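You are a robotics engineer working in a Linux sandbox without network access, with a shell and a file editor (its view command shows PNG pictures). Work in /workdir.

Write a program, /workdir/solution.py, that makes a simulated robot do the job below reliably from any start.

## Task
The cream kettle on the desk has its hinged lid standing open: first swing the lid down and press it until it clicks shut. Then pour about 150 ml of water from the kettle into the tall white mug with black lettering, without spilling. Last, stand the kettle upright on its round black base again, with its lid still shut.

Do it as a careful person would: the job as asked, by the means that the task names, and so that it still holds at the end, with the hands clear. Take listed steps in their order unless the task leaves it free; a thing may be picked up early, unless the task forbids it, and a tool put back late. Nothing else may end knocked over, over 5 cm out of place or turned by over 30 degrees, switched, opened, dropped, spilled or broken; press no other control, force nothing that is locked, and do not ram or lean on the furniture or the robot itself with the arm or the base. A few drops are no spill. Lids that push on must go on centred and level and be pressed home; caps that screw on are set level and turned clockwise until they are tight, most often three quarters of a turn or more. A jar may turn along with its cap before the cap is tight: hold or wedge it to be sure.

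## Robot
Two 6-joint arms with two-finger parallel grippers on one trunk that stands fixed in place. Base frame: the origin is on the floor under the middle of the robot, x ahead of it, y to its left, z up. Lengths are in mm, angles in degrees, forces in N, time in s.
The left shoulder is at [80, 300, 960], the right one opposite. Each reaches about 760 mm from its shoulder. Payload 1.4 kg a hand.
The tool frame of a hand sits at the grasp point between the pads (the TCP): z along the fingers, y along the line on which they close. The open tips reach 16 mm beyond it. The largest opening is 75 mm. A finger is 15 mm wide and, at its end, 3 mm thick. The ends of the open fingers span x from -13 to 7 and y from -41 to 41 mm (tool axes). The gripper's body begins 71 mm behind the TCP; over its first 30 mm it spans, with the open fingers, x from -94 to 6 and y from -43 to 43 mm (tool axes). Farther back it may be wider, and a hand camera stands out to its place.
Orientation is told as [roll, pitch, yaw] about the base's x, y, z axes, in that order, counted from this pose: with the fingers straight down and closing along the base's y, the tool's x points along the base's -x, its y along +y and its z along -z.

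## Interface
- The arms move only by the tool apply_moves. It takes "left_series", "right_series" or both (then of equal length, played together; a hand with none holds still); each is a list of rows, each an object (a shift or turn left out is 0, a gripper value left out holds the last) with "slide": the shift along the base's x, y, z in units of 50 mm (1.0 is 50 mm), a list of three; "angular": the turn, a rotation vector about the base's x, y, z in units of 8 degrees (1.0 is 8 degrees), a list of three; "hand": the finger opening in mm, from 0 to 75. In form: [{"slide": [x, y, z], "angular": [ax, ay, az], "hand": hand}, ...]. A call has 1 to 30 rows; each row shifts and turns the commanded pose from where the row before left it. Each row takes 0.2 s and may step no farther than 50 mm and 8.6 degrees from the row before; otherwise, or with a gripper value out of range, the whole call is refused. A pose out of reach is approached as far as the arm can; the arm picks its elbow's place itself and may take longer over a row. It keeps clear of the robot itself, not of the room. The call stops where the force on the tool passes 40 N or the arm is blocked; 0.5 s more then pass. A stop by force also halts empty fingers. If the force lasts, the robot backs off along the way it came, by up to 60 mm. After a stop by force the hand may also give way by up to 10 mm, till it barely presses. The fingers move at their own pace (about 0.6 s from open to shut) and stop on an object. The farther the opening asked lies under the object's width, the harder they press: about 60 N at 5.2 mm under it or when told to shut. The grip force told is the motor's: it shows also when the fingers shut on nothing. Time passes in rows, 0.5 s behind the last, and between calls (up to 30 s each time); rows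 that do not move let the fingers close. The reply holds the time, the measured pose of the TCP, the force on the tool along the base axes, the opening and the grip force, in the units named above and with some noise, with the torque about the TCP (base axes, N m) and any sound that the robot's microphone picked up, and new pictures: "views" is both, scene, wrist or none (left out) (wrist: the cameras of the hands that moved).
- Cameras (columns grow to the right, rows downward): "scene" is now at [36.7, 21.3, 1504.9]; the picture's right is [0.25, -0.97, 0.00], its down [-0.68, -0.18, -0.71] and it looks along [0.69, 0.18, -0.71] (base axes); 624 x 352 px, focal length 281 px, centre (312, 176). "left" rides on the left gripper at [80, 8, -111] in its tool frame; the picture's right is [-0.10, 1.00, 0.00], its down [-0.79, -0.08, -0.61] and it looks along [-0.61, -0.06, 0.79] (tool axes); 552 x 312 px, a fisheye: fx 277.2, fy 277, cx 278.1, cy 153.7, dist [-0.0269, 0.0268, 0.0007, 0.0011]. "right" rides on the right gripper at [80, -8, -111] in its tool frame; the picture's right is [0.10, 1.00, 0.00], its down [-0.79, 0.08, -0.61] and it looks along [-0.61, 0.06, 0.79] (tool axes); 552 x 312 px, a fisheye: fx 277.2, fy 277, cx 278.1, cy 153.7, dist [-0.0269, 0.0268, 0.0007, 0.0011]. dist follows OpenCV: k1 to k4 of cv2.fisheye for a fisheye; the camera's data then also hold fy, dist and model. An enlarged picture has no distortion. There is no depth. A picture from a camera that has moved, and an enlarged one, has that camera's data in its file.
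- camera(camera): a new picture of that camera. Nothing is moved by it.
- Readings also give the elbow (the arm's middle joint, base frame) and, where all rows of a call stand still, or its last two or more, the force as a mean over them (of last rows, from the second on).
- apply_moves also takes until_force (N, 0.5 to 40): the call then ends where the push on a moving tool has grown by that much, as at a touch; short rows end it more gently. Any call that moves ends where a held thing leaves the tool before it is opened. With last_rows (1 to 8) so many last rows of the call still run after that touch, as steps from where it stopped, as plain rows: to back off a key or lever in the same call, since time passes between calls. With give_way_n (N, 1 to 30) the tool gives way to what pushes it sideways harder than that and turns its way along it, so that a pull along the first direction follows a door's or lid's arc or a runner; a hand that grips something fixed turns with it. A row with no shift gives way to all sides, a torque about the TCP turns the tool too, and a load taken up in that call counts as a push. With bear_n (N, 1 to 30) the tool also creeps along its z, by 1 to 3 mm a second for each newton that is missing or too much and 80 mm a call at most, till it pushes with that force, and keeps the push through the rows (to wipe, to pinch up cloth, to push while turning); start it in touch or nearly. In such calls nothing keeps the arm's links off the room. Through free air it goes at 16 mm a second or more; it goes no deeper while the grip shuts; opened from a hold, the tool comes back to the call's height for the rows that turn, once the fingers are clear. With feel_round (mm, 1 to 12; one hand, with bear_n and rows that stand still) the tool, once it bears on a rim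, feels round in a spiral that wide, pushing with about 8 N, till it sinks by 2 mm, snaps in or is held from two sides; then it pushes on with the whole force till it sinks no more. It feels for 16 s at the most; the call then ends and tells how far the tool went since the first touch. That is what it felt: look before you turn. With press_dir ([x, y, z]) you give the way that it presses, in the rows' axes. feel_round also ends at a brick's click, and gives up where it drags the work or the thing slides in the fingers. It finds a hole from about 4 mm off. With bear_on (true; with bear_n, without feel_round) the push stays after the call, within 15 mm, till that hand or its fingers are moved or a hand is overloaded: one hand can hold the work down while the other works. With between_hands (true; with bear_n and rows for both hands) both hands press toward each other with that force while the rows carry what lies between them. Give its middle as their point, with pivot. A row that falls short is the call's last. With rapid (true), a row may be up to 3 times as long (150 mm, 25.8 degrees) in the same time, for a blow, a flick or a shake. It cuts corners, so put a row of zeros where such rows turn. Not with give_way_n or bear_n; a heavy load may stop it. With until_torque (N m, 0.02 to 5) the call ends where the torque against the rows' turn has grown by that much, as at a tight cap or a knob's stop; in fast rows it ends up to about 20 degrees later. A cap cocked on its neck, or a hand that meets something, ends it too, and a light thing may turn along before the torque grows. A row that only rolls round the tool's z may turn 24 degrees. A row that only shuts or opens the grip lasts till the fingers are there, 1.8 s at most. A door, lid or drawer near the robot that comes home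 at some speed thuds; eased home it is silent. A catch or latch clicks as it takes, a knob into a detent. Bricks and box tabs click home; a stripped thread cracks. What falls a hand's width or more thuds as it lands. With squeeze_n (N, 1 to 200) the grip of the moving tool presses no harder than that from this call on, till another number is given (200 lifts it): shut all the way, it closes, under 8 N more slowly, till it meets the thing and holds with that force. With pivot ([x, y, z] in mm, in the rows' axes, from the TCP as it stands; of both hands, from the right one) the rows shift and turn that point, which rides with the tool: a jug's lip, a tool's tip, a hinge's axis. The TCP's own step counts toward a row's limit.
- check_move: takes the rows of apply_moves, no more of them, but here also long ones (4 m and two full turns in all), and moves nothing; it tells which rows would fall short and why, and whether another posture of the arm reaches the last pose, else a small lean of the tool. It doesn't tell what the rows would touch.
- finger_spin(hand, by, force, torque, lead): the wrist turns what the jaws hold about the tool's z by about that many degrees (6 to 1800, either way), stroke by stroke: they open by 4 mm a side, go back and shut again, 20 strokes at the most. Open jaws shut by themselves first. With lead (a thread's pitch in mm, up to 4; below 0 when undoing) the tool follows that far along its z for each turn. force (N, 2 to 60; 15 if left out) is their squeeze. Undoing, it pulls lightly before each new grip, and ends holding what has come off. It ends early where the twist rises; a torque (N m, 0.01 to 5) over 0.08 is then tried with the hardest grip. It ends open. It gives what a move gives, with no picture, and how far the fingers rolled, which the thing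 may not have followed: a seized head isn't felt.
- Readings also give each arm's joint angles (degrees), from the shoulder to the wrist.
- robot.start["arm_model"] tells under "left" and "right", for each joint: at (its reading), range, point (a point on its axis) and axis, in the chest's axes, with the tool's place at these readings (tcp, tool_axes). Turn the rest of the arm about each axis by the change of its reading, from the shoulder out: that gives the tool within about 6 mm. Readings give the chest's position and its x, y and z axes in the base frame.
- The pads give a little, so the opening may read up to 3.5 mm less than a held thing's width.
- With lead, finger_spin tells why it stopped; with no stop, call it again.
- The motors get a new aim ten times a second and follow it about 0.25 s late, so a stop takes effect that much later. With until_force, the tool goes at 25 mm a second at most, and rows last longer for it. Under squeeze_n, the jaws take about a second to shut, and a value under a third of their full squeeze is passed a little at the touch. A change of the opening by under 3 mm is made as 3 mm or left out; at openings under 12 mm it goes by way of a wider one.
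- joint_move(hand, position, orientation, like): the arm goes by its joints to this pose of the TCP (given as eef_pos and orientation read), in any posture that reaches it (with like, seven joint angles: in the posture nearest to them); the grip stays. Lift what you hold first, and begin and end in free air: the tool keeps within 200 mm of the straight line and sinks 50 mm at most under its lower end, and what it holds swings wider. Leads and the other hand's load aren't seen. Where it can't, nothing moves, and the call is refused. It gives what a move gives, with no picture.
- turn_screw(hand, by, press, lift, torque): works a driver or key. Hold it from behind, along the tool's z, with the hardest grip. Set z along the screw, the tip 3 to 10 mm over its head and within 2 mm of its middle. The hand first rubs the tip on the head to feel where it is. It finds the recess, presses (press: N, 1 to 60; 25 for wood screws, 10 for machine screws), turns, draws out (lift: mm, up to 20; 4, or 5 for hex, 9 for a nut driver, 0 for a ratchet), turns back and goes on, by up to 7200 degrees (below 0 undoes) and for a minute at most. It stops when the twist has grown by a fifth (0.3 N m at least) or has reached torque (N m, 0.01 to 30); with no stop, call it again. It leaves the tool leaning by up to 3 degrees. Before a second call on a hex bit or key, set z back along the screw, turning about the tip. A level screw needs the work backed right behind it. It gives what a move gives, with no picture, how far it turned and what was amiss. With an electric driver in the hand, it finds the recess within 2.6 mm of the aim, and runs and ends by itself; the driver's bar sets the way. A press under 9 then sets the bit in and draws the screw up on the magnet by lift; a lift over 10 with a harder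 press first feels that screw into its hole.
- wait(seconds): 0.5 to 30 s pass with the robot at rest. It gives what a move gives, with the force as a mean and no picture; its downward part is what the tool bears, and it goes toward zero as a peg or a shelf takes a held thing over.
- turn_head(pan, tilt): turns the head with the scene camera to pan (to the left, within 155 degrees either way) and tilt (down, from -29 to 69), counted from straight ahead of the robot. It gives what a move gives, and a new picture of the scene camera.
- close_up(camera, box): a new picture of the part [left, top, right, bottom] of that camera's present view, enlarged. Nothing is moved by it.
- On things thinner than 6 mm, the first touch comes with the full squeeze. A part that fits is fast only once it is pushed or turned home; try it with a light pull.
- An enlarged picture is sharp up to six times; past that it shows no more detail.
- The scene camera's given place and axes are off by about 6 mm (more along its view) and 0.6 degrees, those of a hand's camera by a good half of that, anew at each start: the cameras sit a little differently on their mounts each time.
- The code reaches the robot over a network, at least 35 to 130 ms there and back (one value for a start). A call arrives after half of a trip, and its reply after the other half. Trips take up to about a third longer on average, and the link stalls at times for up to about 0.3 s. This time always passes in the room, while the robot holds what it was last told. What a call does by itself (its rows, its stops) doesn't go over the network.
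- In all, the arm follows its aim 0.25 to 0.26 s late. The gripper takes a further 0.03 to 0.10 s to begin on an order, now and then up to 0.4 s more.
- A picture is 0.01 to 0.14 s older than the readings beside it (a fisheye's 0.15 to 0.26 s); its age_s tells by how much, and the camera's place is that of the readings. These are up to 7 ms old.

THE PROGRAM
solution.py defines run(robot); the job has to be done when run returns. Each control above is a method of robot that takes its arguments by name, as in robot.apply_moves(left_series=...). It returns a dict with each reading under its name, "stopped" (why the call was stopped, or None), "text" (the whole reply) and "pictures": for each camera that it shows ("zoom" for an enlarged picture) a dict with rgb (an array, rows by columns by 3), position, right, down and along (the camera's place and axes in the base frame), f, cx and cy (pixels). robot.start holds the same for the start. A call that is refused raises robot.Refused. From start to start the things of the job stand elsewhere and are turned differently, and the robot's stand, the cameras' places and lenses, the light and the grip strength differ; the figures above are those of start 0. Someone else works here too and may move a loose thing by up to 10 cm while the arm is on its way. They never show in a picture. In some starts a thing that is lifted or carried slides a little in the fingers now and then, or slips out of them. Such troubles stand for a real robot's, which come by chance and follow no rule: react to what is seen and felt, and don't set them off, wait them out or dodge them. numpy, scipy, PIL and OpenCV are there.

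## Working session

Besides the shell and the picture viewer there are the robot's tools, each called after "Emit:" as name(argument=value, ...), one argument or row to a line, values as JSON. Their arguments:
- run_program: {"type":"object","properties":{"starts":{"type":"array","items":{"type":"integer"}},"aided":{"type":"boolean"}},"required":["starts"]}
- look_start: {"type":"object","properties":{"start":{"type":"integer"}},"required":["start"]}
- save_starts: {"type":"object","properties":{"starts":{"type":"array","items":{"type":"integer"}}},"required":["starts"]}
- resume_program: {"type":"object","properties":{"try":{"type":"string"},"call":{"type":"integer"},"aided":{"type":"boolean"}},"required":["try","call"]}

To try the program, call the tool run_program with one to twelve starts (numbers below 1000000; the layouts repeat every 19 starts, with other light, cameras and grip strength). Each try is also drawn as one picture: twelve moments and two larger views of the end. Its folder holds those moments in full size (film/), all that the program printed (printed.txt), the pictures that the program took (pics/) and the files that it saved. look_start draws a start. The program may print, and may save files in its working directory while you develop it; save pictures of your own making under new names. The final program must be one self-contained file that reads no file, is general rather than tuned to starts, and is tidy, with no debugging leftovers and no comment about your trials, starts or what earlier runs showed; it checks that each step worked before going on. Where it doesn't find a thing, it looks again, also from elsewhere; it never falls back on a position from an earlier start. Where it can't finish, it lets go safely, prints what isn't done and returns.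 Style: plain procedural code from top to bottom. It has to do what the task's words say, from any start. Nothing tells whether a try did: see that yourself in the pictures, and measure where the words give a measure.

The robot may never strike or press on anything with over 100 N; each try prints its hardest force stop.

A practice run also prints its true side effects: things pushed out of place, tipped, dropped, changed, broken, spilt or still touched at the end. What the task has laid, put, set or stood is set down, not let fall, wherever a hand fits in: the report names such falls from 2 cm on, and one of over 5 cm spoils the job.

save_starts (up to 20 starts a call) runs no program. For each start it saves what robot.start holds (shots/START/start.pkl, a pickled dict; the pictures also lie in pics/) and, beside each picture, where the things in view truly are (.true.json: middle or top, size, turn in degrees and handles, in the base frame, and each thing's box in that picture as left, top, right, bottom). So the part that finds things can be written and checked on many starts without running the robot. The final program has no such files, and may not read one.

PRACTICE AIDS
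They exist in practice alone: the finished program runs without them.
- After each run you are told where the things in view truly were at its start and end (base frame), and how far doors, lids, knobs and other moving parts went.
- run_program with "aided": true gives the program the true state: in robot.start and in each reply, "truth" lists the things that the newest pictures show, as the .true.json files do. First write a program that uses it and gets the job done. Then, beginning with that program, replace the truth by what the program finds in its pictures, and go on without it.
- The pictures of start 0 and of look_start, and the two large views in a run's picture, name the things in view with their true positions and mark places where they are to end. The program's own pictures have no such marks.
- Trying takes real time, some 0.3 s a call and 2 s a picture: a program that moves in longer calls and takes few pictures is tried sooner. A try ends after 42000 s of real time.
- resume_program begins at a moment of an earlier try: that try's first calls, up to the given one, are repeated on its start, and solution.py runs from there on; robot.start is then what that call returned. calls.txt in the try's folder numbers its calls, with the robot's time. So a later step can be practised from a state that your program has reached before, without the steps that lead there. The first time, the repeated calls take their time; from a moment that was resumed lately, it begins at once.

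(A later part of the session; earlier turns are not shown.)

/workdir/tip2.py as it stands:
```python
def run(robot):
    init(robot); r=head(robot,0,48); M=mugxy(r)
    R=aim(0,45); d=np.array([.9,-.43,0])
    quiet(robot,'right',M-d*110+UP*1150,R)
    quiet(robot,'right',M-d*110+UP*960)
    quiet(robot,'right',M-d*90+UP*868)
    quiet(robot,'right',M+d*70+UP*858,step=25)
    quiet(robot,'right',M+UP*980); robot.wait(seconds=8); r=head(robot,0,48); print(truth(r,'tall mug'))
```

Emit:
run_program(
  starts=[1018,1019,1023,1025,1027,1028],
)

```text
start 1018: the program ran to its end; ended at 133 s after 184 calls; force stops 0; side effects: none; picture: runs/053_start1018/film.png
truly, at the start (base frame, mm): kettle lid middle [649.0, 82.0, 1022.0], turned to 81.7 degrees (shut 0.0, open 82.0); kettle middle [664.0, 98.0, 864.0], turned -135.0 degrees; tall mug middle [554.0, -165.0, 813.0], turned -45.0 degrees; word block middle [523.0, -318.0, 957.0], turned -135.0 degrees; kettle switch middle [578.0, 149.0, 788.0], turned to 0.0 degrees (shut 0.0, open 14.0); sequin jar middle [587.0, -368.0, 983.0], turned -135.0 degrees; sealed sequin tube middle [587.0, -368.0, 976.0], turned -135.0 degrees; sequin jar lid middle [587.0, -368.0, 1062.0], turned -135.0 degrees; sequin jar middle [615.0, -453.0, 983.0], turned -135.0 degrees; sealed sequin tube middle [615.0, -453.0, 976.0], turned -135.0 degrees; kettle base middle [686.0, 120.0, 761.0], turned -135.0 degrees; paper holder middle [548.0, -534.0, 1025.0], turned -135.0 degrees; banded paper bundle middle [537.0, -543.0, 1063.0], turned -135.0 degrees; banded paper bundle middle [557.0, -523.0, 1063.0], turned -135.0 degrees; banded paper bundle middle [518.0, -563.0, 1063.0], turned -135.0 degrees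; banded paper bundle middle [577.0, -503.0, 1063.0], turned -135.0 degrees
truly, at the end (base frame, mm): kettle lid middle [685.0, 117.0, 965.0], turned to -0.0 degrees (shut 0.0, open 82.0); kettle middle [665.0, 97.0, 864.0], turned -135.0 degrees; tall mug middle [554.0, -165.0, 813.0], turned -45.0 degrees; sequin jar lid middle [587.0, -368.0, 1062.0], turned -135.0 degrees; sequin jar lid middle [615.0, -453.0, 1062.0], turned -135.0 degrees; kettle switch middle [579.0, 148.0, 788.0], turned to 0.0 degrees (shut 0.0, open 14.0); sealed sequin tube middle [587.0, -368.0, 976.0], turned -135.0 degrees; sequin jar middle [587.0, -368.0, 983.0], turned -135.0 degrees; word block middle [523.0, -318.0, 957.0], turned -135.0 degrees; banded paper bundle middle [577.0, -503.0, 1063.0], turned -135.0 degrees; banded paper bundle middle [557.0, -523.0, 1063.0], turned -135.0 degrees; sealed sequin tube middle [615.0, -453.0, 976.0], turned -135.0 degrees; sequin jar middle [615.0, -453.0, 983.0], turned -135.0 degrees; banded paper bundle middle [537.0, -543.0, 1063.0], turned -135.0 degrees; banded paper bundle middle [518.0, -563.0, 1063.0], turned -135.0 degrees; kettle base middle [686.0, 120.0, 761.0], turned -135.0 degrees
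truly, parts that move: kettle lid turns from 0 (shut) to 82 (open) degrees: 81.7 at the start, -0 to 81.7 on the way, -0 at the end; kettle switch turns from 0 (shut) to 14 (open) degrees: 0 at the start, 0 to 0 on the way, 0 at the end; desk top right drawer slides from 0 (shut) to 330 (open) mm: 0 at the start, 0 to 0 on the way, 0 at the end
The mug holds about 153 ml.

start 1019: the program ran to its end; ended at 144 s after 186 calls; force stops 0; side effects: none; picture: runs/053_start1019/film.png
truly, at the start (base frame, mm): kettle lid middle [613.0, 118.0, 1022.0], turned to 81.7 degrees (shut 0.0, open 82.0); kettle middle [628.0, 133.0, 864.0], turned -135.0 degrees; tall mug middle [587.0, -132.0, 813.0], turned 129.0 degrees; kettle switch middle [543.0, 185.0, 788.0], turned to 0.0 degrees (shut 0.0, open 14.0); word block middle [488.0, -283.0, 957.0], turned -135.0 degrees; sequin jar middle [552.0, -332.0, 983.0], turned -135.0 degrees; sealed sequin tube middle [552.0, -332.0, 976.0], turned -135.0 degrees; kettle base middle [651.0, 156.0, 761.0], turned -135.0 degrees; sequin jar lid middle [552.0, -332.0, 1062.0], turned -135.0 degrees; sequin jar middle [580.0, -417.0, 983.0], turned -135.0 degrees; sealed sequin tube middle [580.0, -417.0, 976.0], turned -135.0 degrees; desk top right drawer middle [601.0, 160.0, 636.0], slid to 0.0 (shut 0.0, open 330.0); paper holder middle [513.0, -499.0, 1025.0], turned -135.0 degrees; banded paper bundle middle [542.0, -468.0, 1063.0], turned -135.0 degrees; banded paper bundle middle [522.0, -488.0, 1063.0], turned -135.0 degrees; sequin jar lid middle [580.0, -417.0, 1062.0], turned -135.0 degrees
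truly, at the end (base frame, mm): kettle lid middle [652.0, 153.0, 965.0], turned to -0.0 degrees (shut 0.0, open 82.0); kettle middle [632.0, 133.0, 864.0], turned -135.0 degrees; tall mug middle [587.0, -132.0, 813.0], turned 129.0 degrees; kettle base top [651.0, 155.0, 767.0], turned -15.0 degrees; kettle switch middle [547.0, 185.0, 788.0], turned to 0.0 degrees (shut 0.0, open 14.0); sequin jar lid middle [552.0, -332.0, 1062.0], turned -135.0 degrees; sequin jar lid middle [580.0, -417.0, 1062.0], turned -135.0 degrees; sealed sequin tube middle [552.0, -332.0, 976.0], turned -135.0 degrees; sequin jar middle [552.0, -332.0, 983.0], turned -135.0 degrees; banded paper bundle middle [542.0, -468.0, 1063.0], turned -135.0 degrees; blue-bordered plaque middle [918.0, -338.0, 1375.0], turned -135.0 degrees; kettle base middle [651.0, 155.0, 761.0], turned -135.0 degrees; banded paper bundle middle [522.0, -488.0, 1063.0], turned -135.0 degrees; word block middle [488.0, -283.0, 957.0], turned -135.0 degrees; sealed sequin tube middle [580.0, -417.0, 976.0], turned -135.0 degrees; sequin jar middle [580.0, -417.0, 983.0], turned -135.0 degrees
truly, parts that move: kettle lid turns from 0 (shut) to 82 (open) degrees: 81.7 at the start, -0 to 81.7 on the way, -0 at the end; kettle switch turns from 0 (shut) to 14 (open) degrees: 0 at the start, 0 to 0 on the way, 0 at the end; desk top right drawer slides from 0 (shut) to 330 (open) mm: 0 at the start, 0 to 0 on the way, 0 at the end
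The mug holds about 151 ml.

start 1023: the program ran to its end; ended at 137 s after 188 calls; force stops 0; side effects: none; picture: runs/053_start1023/film.png
truly, at the start (base frame, mm): kettle lid middle [543.0, 118.0, 1022.0], turned to 81.7 degrees (shut 0.0, open 82.0); kettle middle [558.0, 133.0, 864.0], turned -135.0 degrees; tall mug middle [452.0, -91.0, 813.0], turned 172.0 degrees; word block middle [423.0, -284.0, 957.0], turned -142.0 degrees; kettle switch middle [472.0, 185.0, 788.0], turned to 0.0 degrees (shut 0.0, open 14.0); sequin jar lid middle [481.0, -332.0, 1062.0], turned -135.0 degrees; tape dispenser middle [693.0, -85.0, 786.0], turned -130.0 degrees; kettle base middle [580.0, 156.0, 761.0], turned -135.0 degrees; sequin jar lid middle [509.0, -417.0, 1062.0], turned -135.0 degrees; glass award middle [792.0, -255.0, 832.0], turned -138.0 degrees; banded paper bundle middle [471.0, -468.0, 1063.0], turned -135.0 degrees; paper holder middle [442.0, -499.0, 1025.0], turned -135.0 degrees; scrapbook album middle [460.0, -434.0, 631.0], turned -134.0 degrees; banded paper bundle middle [451.0, -488.0, 1063.0], turned -135.0 degrees; banded paper bundle middle [431.0, -508.0, 1063.0], turned -135.0 degrees; scrapbook album middle [408.0, -487.0, 631.0], turned -136.0 degrees
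truly, at the end (base frame, mm): kettle lid middle [580.0, 152.0, 965.0], turned to -0.0 degrees (shut 0.0, open 82.0); kettle middle [560.0, 133.0, 864.0], turned -135.0 degrees; tall mug middle [452.0, -91.0, 813.0], turned 172.0 degrees; kettle base top [580.0, 156.0, 767.0], turned -15.0 degrees; sequin jar lid middle [481.0, -332.0, 1062.0], turned -135.0 degrees; kettle switch middle [475.0, 183.0, 788.0], turned to 0.0 degrees (shut 0.0, open 14.0); sequin jar lid middle [509.0, -417.0, 1062.0], turned -135.0 degrees; sealed sequin tube middle [481.0, -332.0, 976.0], turned -135.0 degrees; sequin jar middle [481.0, -332.0, 983.0], turned -135.0 degrees; word block middle [423.0, -284.0, 957.0], turned -142.0 degrees; kettle base middle [580.0, 156.0, 761.0], turned -135.0 degrees; banded paper bundle middle [471.0, -468.0, 1063.0], turned -135.0 degrees; sealed sequin tube middle [509.0, -417.0, 976.0], turned -135.0 degrees; sequin jar middle [509.0, -417.0, 983.0], turned -135.0 degrees; banded paper bundle middle [451.0, -488.0, 1063.0], turned -135.0 degrees; banded paper bundle middle [431.0, -508.0, 1063.0], turned -135.0 degrees
truly, parts that move: kettle lid turns from 0 (shut) to 82 (open) degrees: 81.7 at the start, -0 to 81.7 on the way, -0 at the end; kettle switch turns from 0 (shut) to 14 (open) degrees: 0 at the start, 0 to 0 on the way, 0 at the end
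The mug holds about 149 ml.

start 1025: the program ran to its end; ended at 149 s after 189 calls; force stops 0; side effects: none; picture: runs/053_start1025/film.png
truly, at the start (base frame, mm): kettle lid middle [578.0, 153.0, 1022.0], turned to 81.7 degrees (shut 0.0, open 82.0); kettle middle [593.0, 169.0, 864.0], turned -135.0 degrees; tall mug middle [501.0, -75.0, 813.0], turned 42.0 degrees; kettle switch middle [508.0, 220.0, 788.0], turned to 0.0 degrees (shut 0.0, open 14.0); word block middle [453.0, -247.0, 957.0], turned -135.0 degrees; sequin jar middle [516.0, -297.0, 983.0], turned -135.0 degrees; sealed sequin tube middle [516.0, -297.0, 976.0], turned -135.0 degrees; kettle base middle [615.0, 191.0, 761.0], turned -135.0 degrees; sequin jar lid middle [516.0, -297.0, 1062.0], turned -135.0 degrees; sequin jar middle [544.0, -382.0, 983.0], turned -135.0 degrees; sealed sequin tube middle [544.0, -382.0, 976.0], turned -135.0 degrees; paper holder middle [477.0, -463.0, 1025.0], turned -135.0 degrees; banded paper bundle middle [506.0, -433.0, 1063.0], turned -135.0 degrees; banded paper bundle middle [486.0, -453.0, 1063.0], turned -135.0 degrees; sequin jar lid middle [544.0, -382.0, 1062.0], turned -135.0 degrees; banded paper bundle middle [467.0, -472.0, 1063.0], turned -135.0 degrees
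truly, at the end (base frame, mm): kettle lid middle [614.0, 188.0, 965.0], turned to -0.0 degrees (shut 0.0, open 82.0); kettle middle [593.0, 169.0, 864.0], turned -135.0 degrees; tall mug middle [501.0, -75.0, 813.0], turned 41.0 degrees; kettle base top [615.0, 191.0, 767.0], turned -15.0 degrees; kettle switch middle [508.0, 220.0, 788.0], turned to 0.0 degrees (shut 0.0, open 14.0); sequin jar lid middle [516.0, -297.0, 1062.0], turned -135.0 degrees; sequin jar lid middle [544.0, -382.0, 1062.0], turned -135.0 degrees; sealed sequin tube middle [516.0, -297.0, 976.0], turned -135.0 degrees; sequin jar middle [516.0, -297.0, 983.0], turned -135.0 degrees; word block middle [453.0, -247.0, 957.0], turned -135.0 degrees; kettle base middle [615.0, 191.0, 761.0], turned -135.0 degrees; banded paper bundle middle [506.0, -433.0, 1063.0], turned -135.0 degrees; banded paper bundle middle [486.0, -453.0, 1063.0], turned -135.0 degrees; sealed sequin tube middle [544.0, -382.0, 976.0], turned -135.0 degrees; sequin jar middle [544.0, -382.0, 983.0], turned -135.0 degrees; banded paper bundle middle [467.0, -472.0, 1063.0], turned -135.0 degrees
truly, parts that move: kettle lid turns from 0 (shut) to 82 (open) degrees: 81.7 at the start, -0 to 81.7 on the way, -0 at the end; kettle switch turns from 0 (shut) to 14 (open) degrees: 0 at the start, 0 to 0 on the way, 0 at the end
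The mug holds about 145 ml.

start 1027: the program ran to its end; ended at 139 s after 179 calls; force stops 0; side effects: none; picture: runs/053_start1027/film.png
truly, at the start (base frame, mm): kettle lid middle [613.0, 47.0, 1022.0], turned to 81.7 degrees (shut 0.0, open 82.0); kettle middle [628.0, 63.0, 864.0], turned -135.0 degrees; tall mug middle [574.0, -197.0, 813.0], turned -119.0 degrees; word block middle [488.0, -354.0, 957.0], turned -135.0 degrees; kettle switch middle [543.0, 114.0, 788.0], turned to 0.0 degrees (shut 0.0, open 14.0); sequin jar middle [552.0, -403.0, 983.0], turned -135.0 degrees; sealed sequin tube middle [552.0, -403.0, 976.0], turned -135.0 degrees; sequin jar lid middle [552.0, -403.0, 1062.0], turned -135.0 degrees; sequin jar middle [580.0, -488.0, 983.0], turned -135.0 degrees; sealed sequin tube middle [580.0, -488.0, 976.0], turned -135.0 degrees; kettle base middle [651.0, 85.0, 761.0], turned -135.0 degrees; paper holder middle [513.0, -569.0, 1025.0], turned -135.0 degrees; sequin jar lid middle [580.0, -488.0, 1062.0], turned -135.0 degrees; banded paper bundle middle [542.0, -539.0, 1063.0], turned -135.0 degrees; banded paper bundle middle [522.0, -559.0, 1063.0], turned -135.0 degrees; banded paper bundle middle [502.0, -578.0, 1063.0], turned -135.0 degrees
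truly, at the end (base frame, mm): kettle lid middle [645.0, 85.0, 965.0], turned to -0.0 degrees (shut 0.0, open 82.0); kettle middle [627.0, 64.0, 864.0], turned -129.0 degrees; tall mug middle [574.0, -197.0, 813.0], turned -119.0 degrees; sequin jar lid middle [552.0, -403.0, 1062.0], turned -135.0 degrees; sequin jar lid middle [580.0, -488.0, 1062.0], turned -135.0 degrees; kettle switch middle [537.0, 105.0, 788.0], turned to 0.0 degrees (shut 0.0, open 14.0); sealed sequin tube middle [552.0, -403.0, 976.0], turned -135.0 degrees; sequin jar middle [552.0, -403.0, 983.0], turned -135.0 degrees; word block middle [488.0, -354.0, 957.0], turned -135.0 degrees; banded paper bundle middle [542.0, -539.0, 1063.0], turned -135.0 degrees; sealed sequin tube middle [580.0, -488.0, 976.0], turned -135.0 degrees; sequin jar middle [580.0, -488.0, 983.0], turned -135.0 degrees; banded paper bundle middle [522.0, -559.0, 1063.0], turned -135.0 degrees; banded paper bundle middle [502.0, -578.0, 1063.0], turned -135.0 degrees; blue-bordered plaque middle [918.0, -409.0, 1375.0], turned -135.0 degrees; kettle base middle [651.0, 85.0, 761.0], turned -135.0 degrees
truly, parts that move: kettle lid turns from 0 (shut) to 82 (open) degrees: 81.7 at the start, -0 to 81.7 on the way, -0 at the end; kettle switch turns from 0 (shut) to 14 (open) degrees: 0 at the start, 0 to 0 on the way, 0 at the end; desk top right drawer slides from 0 (shut) to 330 (open) mm: 0 at the start, 0 to 0 on the way, 0 at the end
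The mug holds about 166 ml.

start 1028: the program ran to its end; ended at 167 s after 208 calls; force stops 0; side effects: none; picture: runs/053_start1028/film.png
truly, at the start (base frame, mm): kettle lid middle [613.0, 47.0, 1022.0], turned to 81.7 degrees (shut 0.0, open 82.0); kettle middle [628.0, 63.0, 864.0], turned -135.0 degrees; tall mug middle [522.0, -141.0, 813.0], turned -148.0 degrees; word block middle [488.0, -354.0, 957.0], turned -135.0 degrees; kettle switch middle [543.0, 114.0, 788.0], turned to 0.0 degrees (shut 0.0, open 14.0); sequin jar middle [552.0, -403.0, 983.0], turned -135.0 degrees; sealed sequin tube middle [552.0, -403.0, 976.0], turned -135.0 degrees; sequin jar lid middle [552.0, -403.0, 1062.0], turned -135.0 degrees; sequin jar middle [580.0, -488.0, 983.0], turned -135.0 degrees; sealed sequin tube middle [580.0, -488.0, 976.0], turned -135.0 degrees; kettle base middle [651.0, 85.0, 761.0], turned -135.0 degrees; paper holder middle [513.0, -569.0, 1025.0], turned -135.0 degrees; sequin jar lid middle [580.0, -488.0, 1062.0], turned -135.0 degrees; banded paper bundle middle [542.0, -539.0, 1063.0], turned -135.0 degrees; banded paper bundle middle [522.0, -559.0, 1063.0], turned -135.0 degrees; banded paper bundle middle [502.0, -578.0, 1063.0], turned -135.0 degrees
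truly, at the end (base frame, mm): kettle lid middle [649.0, 81.0, 965.0], turned to -0.0 degrees (shut 0.0, open 82.0); kettle middle [629.0, 62.0, 864.0], turned -135.0 degrees; tall mug middle [522.0, -141.0, 813.0], turned -148.0 degrees; sequin jar lid middle [552.0, -403.0, 1062.0], turned -135.0 degrees; kettle switch middle [544.0, 114.0, 788.0], turned to 0.0 degrees (shut 0.0, open 14.0); sealed sequin tube middle [552.0, -403.0, 976.0], turned -135.0 degrees; sequin jar middle [552.0, -403.0, 983.0], turned -135.0 degrees; word block middle [488.0, -354.0, 957.0], turned -135.0 degrees; sequin jar lid middle [580.0, -488.0, 1062.0], turned -135.0 degrees; banded paper bundle middle [542.0, -539.0, 1063.0], turned -135.0 degrees; sealed sequin tube middle [580.0, -488.0, 976.0], turned -135.0 degrees; sequin jar middle [580.0, -488.0, 983.0], turned -135.0 degrees; banded paper bundle middle [522.0, -559.0, 1063.0], turned -135.0 degrees; kettle base middle [651.0, 85.0, 761.0], turned -135.0 degrees; banded paper bundle middle [502.0, -578.0, 1063.0], turned -135.0 degrees; banded paper bundle middle [482.0, -598.0, 1063.0], turned -135.0 degrees
truly, parts that move: kettle lid turns from 0 (shut) to 82 (open) degrees: 81.7 at the start, -0 to 81.7 on the way, -0 at the end; kettle switch turns from 0 (shut) to 14 (open) degrees: 0 at the start, 0 to 0 on the way, 0 at the end; desk top right drawer slides from 0 (shut) to 330 (open) mm: 0 at the start, 0 to 0 on the way, 0 at the end
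The mug holds about 145 ml.
```

View /workdir/runs/053_start1027/film.png

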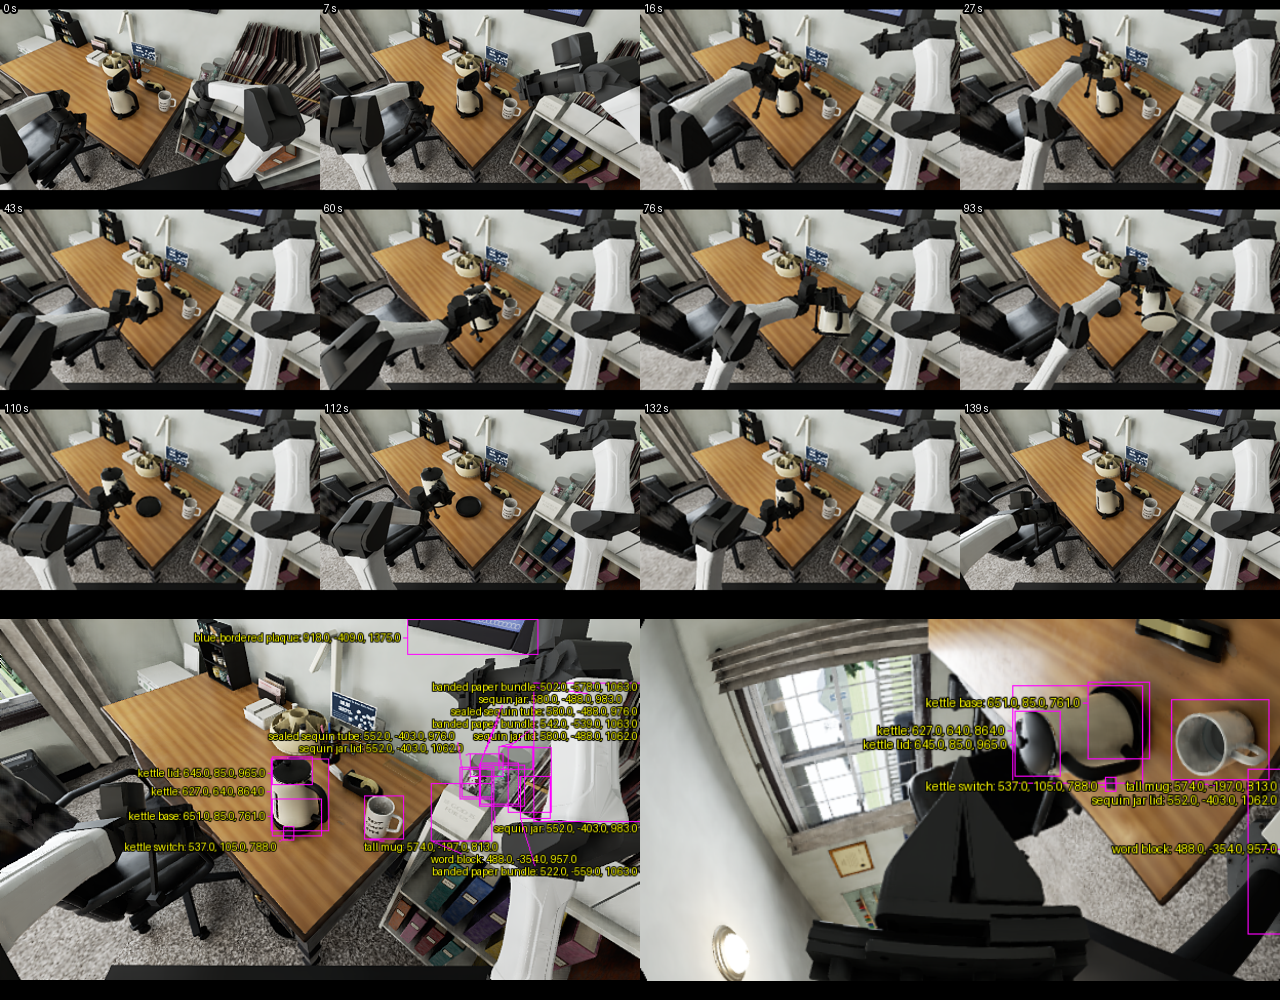

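```bash
cd /workdir; cat tools/lib0.py tools/lib1.py tip2.py > solution.py; tail -n 1 runs/053_start1027/calls.txt; grep -H -v "mug holds" runs/05[23]_*/printed.txt
```

```text
179 138.6 s close_up
runs/052_start1017/printed.txt:Trouble: the kettle slipped in the fingers.
```

Emit:
resume_program(
  try="053_start1027",
  call=179,
  aided=true,
)

```text
start 1027: the program ran to its end; ended at 161 s after 8 calls; force stops 0; side effects: saying mug tipped; spilled 163 ml or g; saying mug was pushed out of place; something was spilt; picture: runs/054_start1027/film.png
truly, at the start (base frame, mm): kettle lid middle [613.0, 47.0, 1022.0], turned to 81.7 degrees (shut 0.0, open 82.0); kettle middle [628.0, 63.0, 864.0], turned -135.0 degrees; tall mug middle [574.0, -197.0, 813.0], turned -119.0 degrees; word block middle [488.0, -354.0, 957.0], turned -135.0 degrees; kettle switch middle [543.0, 114.0, 788.0], turned to 0.0 degrees (shut 0.0, open 14.0); sequin jar middle [552.0, -403.0, 983.0], turned -135.0 degrees; sealed sequin tube middle [552.0, -403.0, 976.0], turned -135.0 degrees; sequin jar lid middle [552.0, -403.0, 1062.0], turned -135.0 degrees; sequin jar middle [580.0, -488.0, 983.0], turned -135.0 degrees; sealed sequin tube middle [580.0, -488.0, 976.0], turned -135.0 degrees; kettle base middle [651.0, 85.0, 761.0], turned -135.0 degrees; paper holder middle [513.0, -569.0, 1025.0], turned -135.0 degrees; sequin jar lid middle [580.0, -488.0, 1062.0], turned -135.0 degrees; banded paper bundle middle [542.0, -539.0, 1063.0], turned -135.0 degrees; banded paper bundle middle [522.0, -559.0, 1063.0], turned -135.0 degrees; banded paper bundle middle [502.0, -578.0, 1063.0], turned -135.0 degrees
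truly, at the end (base frame, mm): kettle lid middle [645.0, 85.0, 965.0], turned to -0.0 degrees (shut 0.0, open 82.0); kettle middle [627.0, 64.0, 864.0], turned -129.0 degrees; tall mug middle [629.0, -270.0, 781.0], turned -135.0 degrees; word block middle [488.0, -354.0, 957.0], turned -135.0 degrees; sequin jar middle [552.0, -403.0, 983.0], turned -135.0 degrees; sequin jar lid middle [552.0, -403.0, 1062.0], turned -135.0 degrees; tape dispenser middle [764.0, -156.0, 786.0], turned -130.0 degrees; kettle switch middle [537.0, 105.0, 788.0], turned to 0.0 degrees (shut 0.0, open 14.0); sequin jar middle [580.0, -488.0, 983.0], turned -135.0 degrees; sealed sequin tube middle [580.0, -488.0, 976.0], turned -135.0 degrees; sequin jar lid middle [580.0, -488.0, 1062.0], turned -135.0 degrees; kettle base middle [651.0, 85.0, 761.0], turned -135.0 degrees; glass award middle [863.0, -325.0, 832.0], turned -138.0 degrees; tape runner middle [858.0, -62.0, 766.0], turned -55.0 degrees; banded paper bundle middle [542.0, -539.0, 1063.0], turned -135.0 degrees; banded paper bundle middle [522.0, -559.0, 1063.0], turned -135.0 degrees
truly, parts that move: kettle lid turns from 0 (shut) to 82 (open) degrees: 81.7 at the start, -0 to 81.7 on the way, -0 at the end; kettle switch turns from 0 (shut) to 14 (open) degrees: 0 at the start, 0 to 0 on the way, 0 at the end; desk top right drawer slides from 0 (shut) to 330 (open) mm: 0 at the start, 0 to 0 on the way, 0 at the end
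{'name': 'tall mug', 'centre': [629.0, -270.0, 781.0], 'size': [119.0, 80.0, 125.0], 'yaw': -135.0, 'tilt': 89, 'foot_top_z': [716.0, 846.0], 'handles': [[603.0, -308.0, 755.0]]}
```

```bash
cd /workdir; cp final_052.py solution.py; cmp solution.py runs/053_start1027/solution.py && echo "solution.py is the tested final version"; wc -l solution.py
```

```text
solution.py is the tested final version
890 solution.py
```

```bash
cd /workdir; for r in runs/05[23]_*; do cmp -s solution.py $r/solution.py && echo -n "same " || echo -n "DIFF "; done; echo; grep -h "mug holds" runs/05[23]_*/printed.txt | awk '{print $5}' | sort -n | tr '\n' ' '; echo; grep -c -E "pickle|Proxy|truth|[^_]open\(" solution.py
```

```text
same same same same same same same same same same same same 
145 145 145 147 149 151 153 153 158 160 164 166 
0
```

```bash
cd /workdir && cmp solution.py final_052.py && echo same && python3 -m py_compile solution.py && echo compiles && wc -l solution.py && grep -nE "open\(|pickle|truth|np\.load|imread|imwrite|\.save\(" solution.py; ls
```

```text
same
compiles
890 solution.py
__pycache__
build.sh
exp1.py
exp10.py
exp11.py
exp12.py
exp13.py
exp14.py
exp15.py
exp16.py
exp17.py
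exp18.py
exp19.py
exp2.py
exp20.py
exp21.py
exp22.py
exp23.py
exp3.py
exp4.py
exp5.py
exp6.py
exp7.py
exp8.py
exp9.py
final_042.py
final_050.py
final_052.py
pics
runs
shots
solution.py
src
src_025
src_031
src_032
src_039
src_042
src_050
src_052
start0
tip.py
tip2.py
tools
v
```

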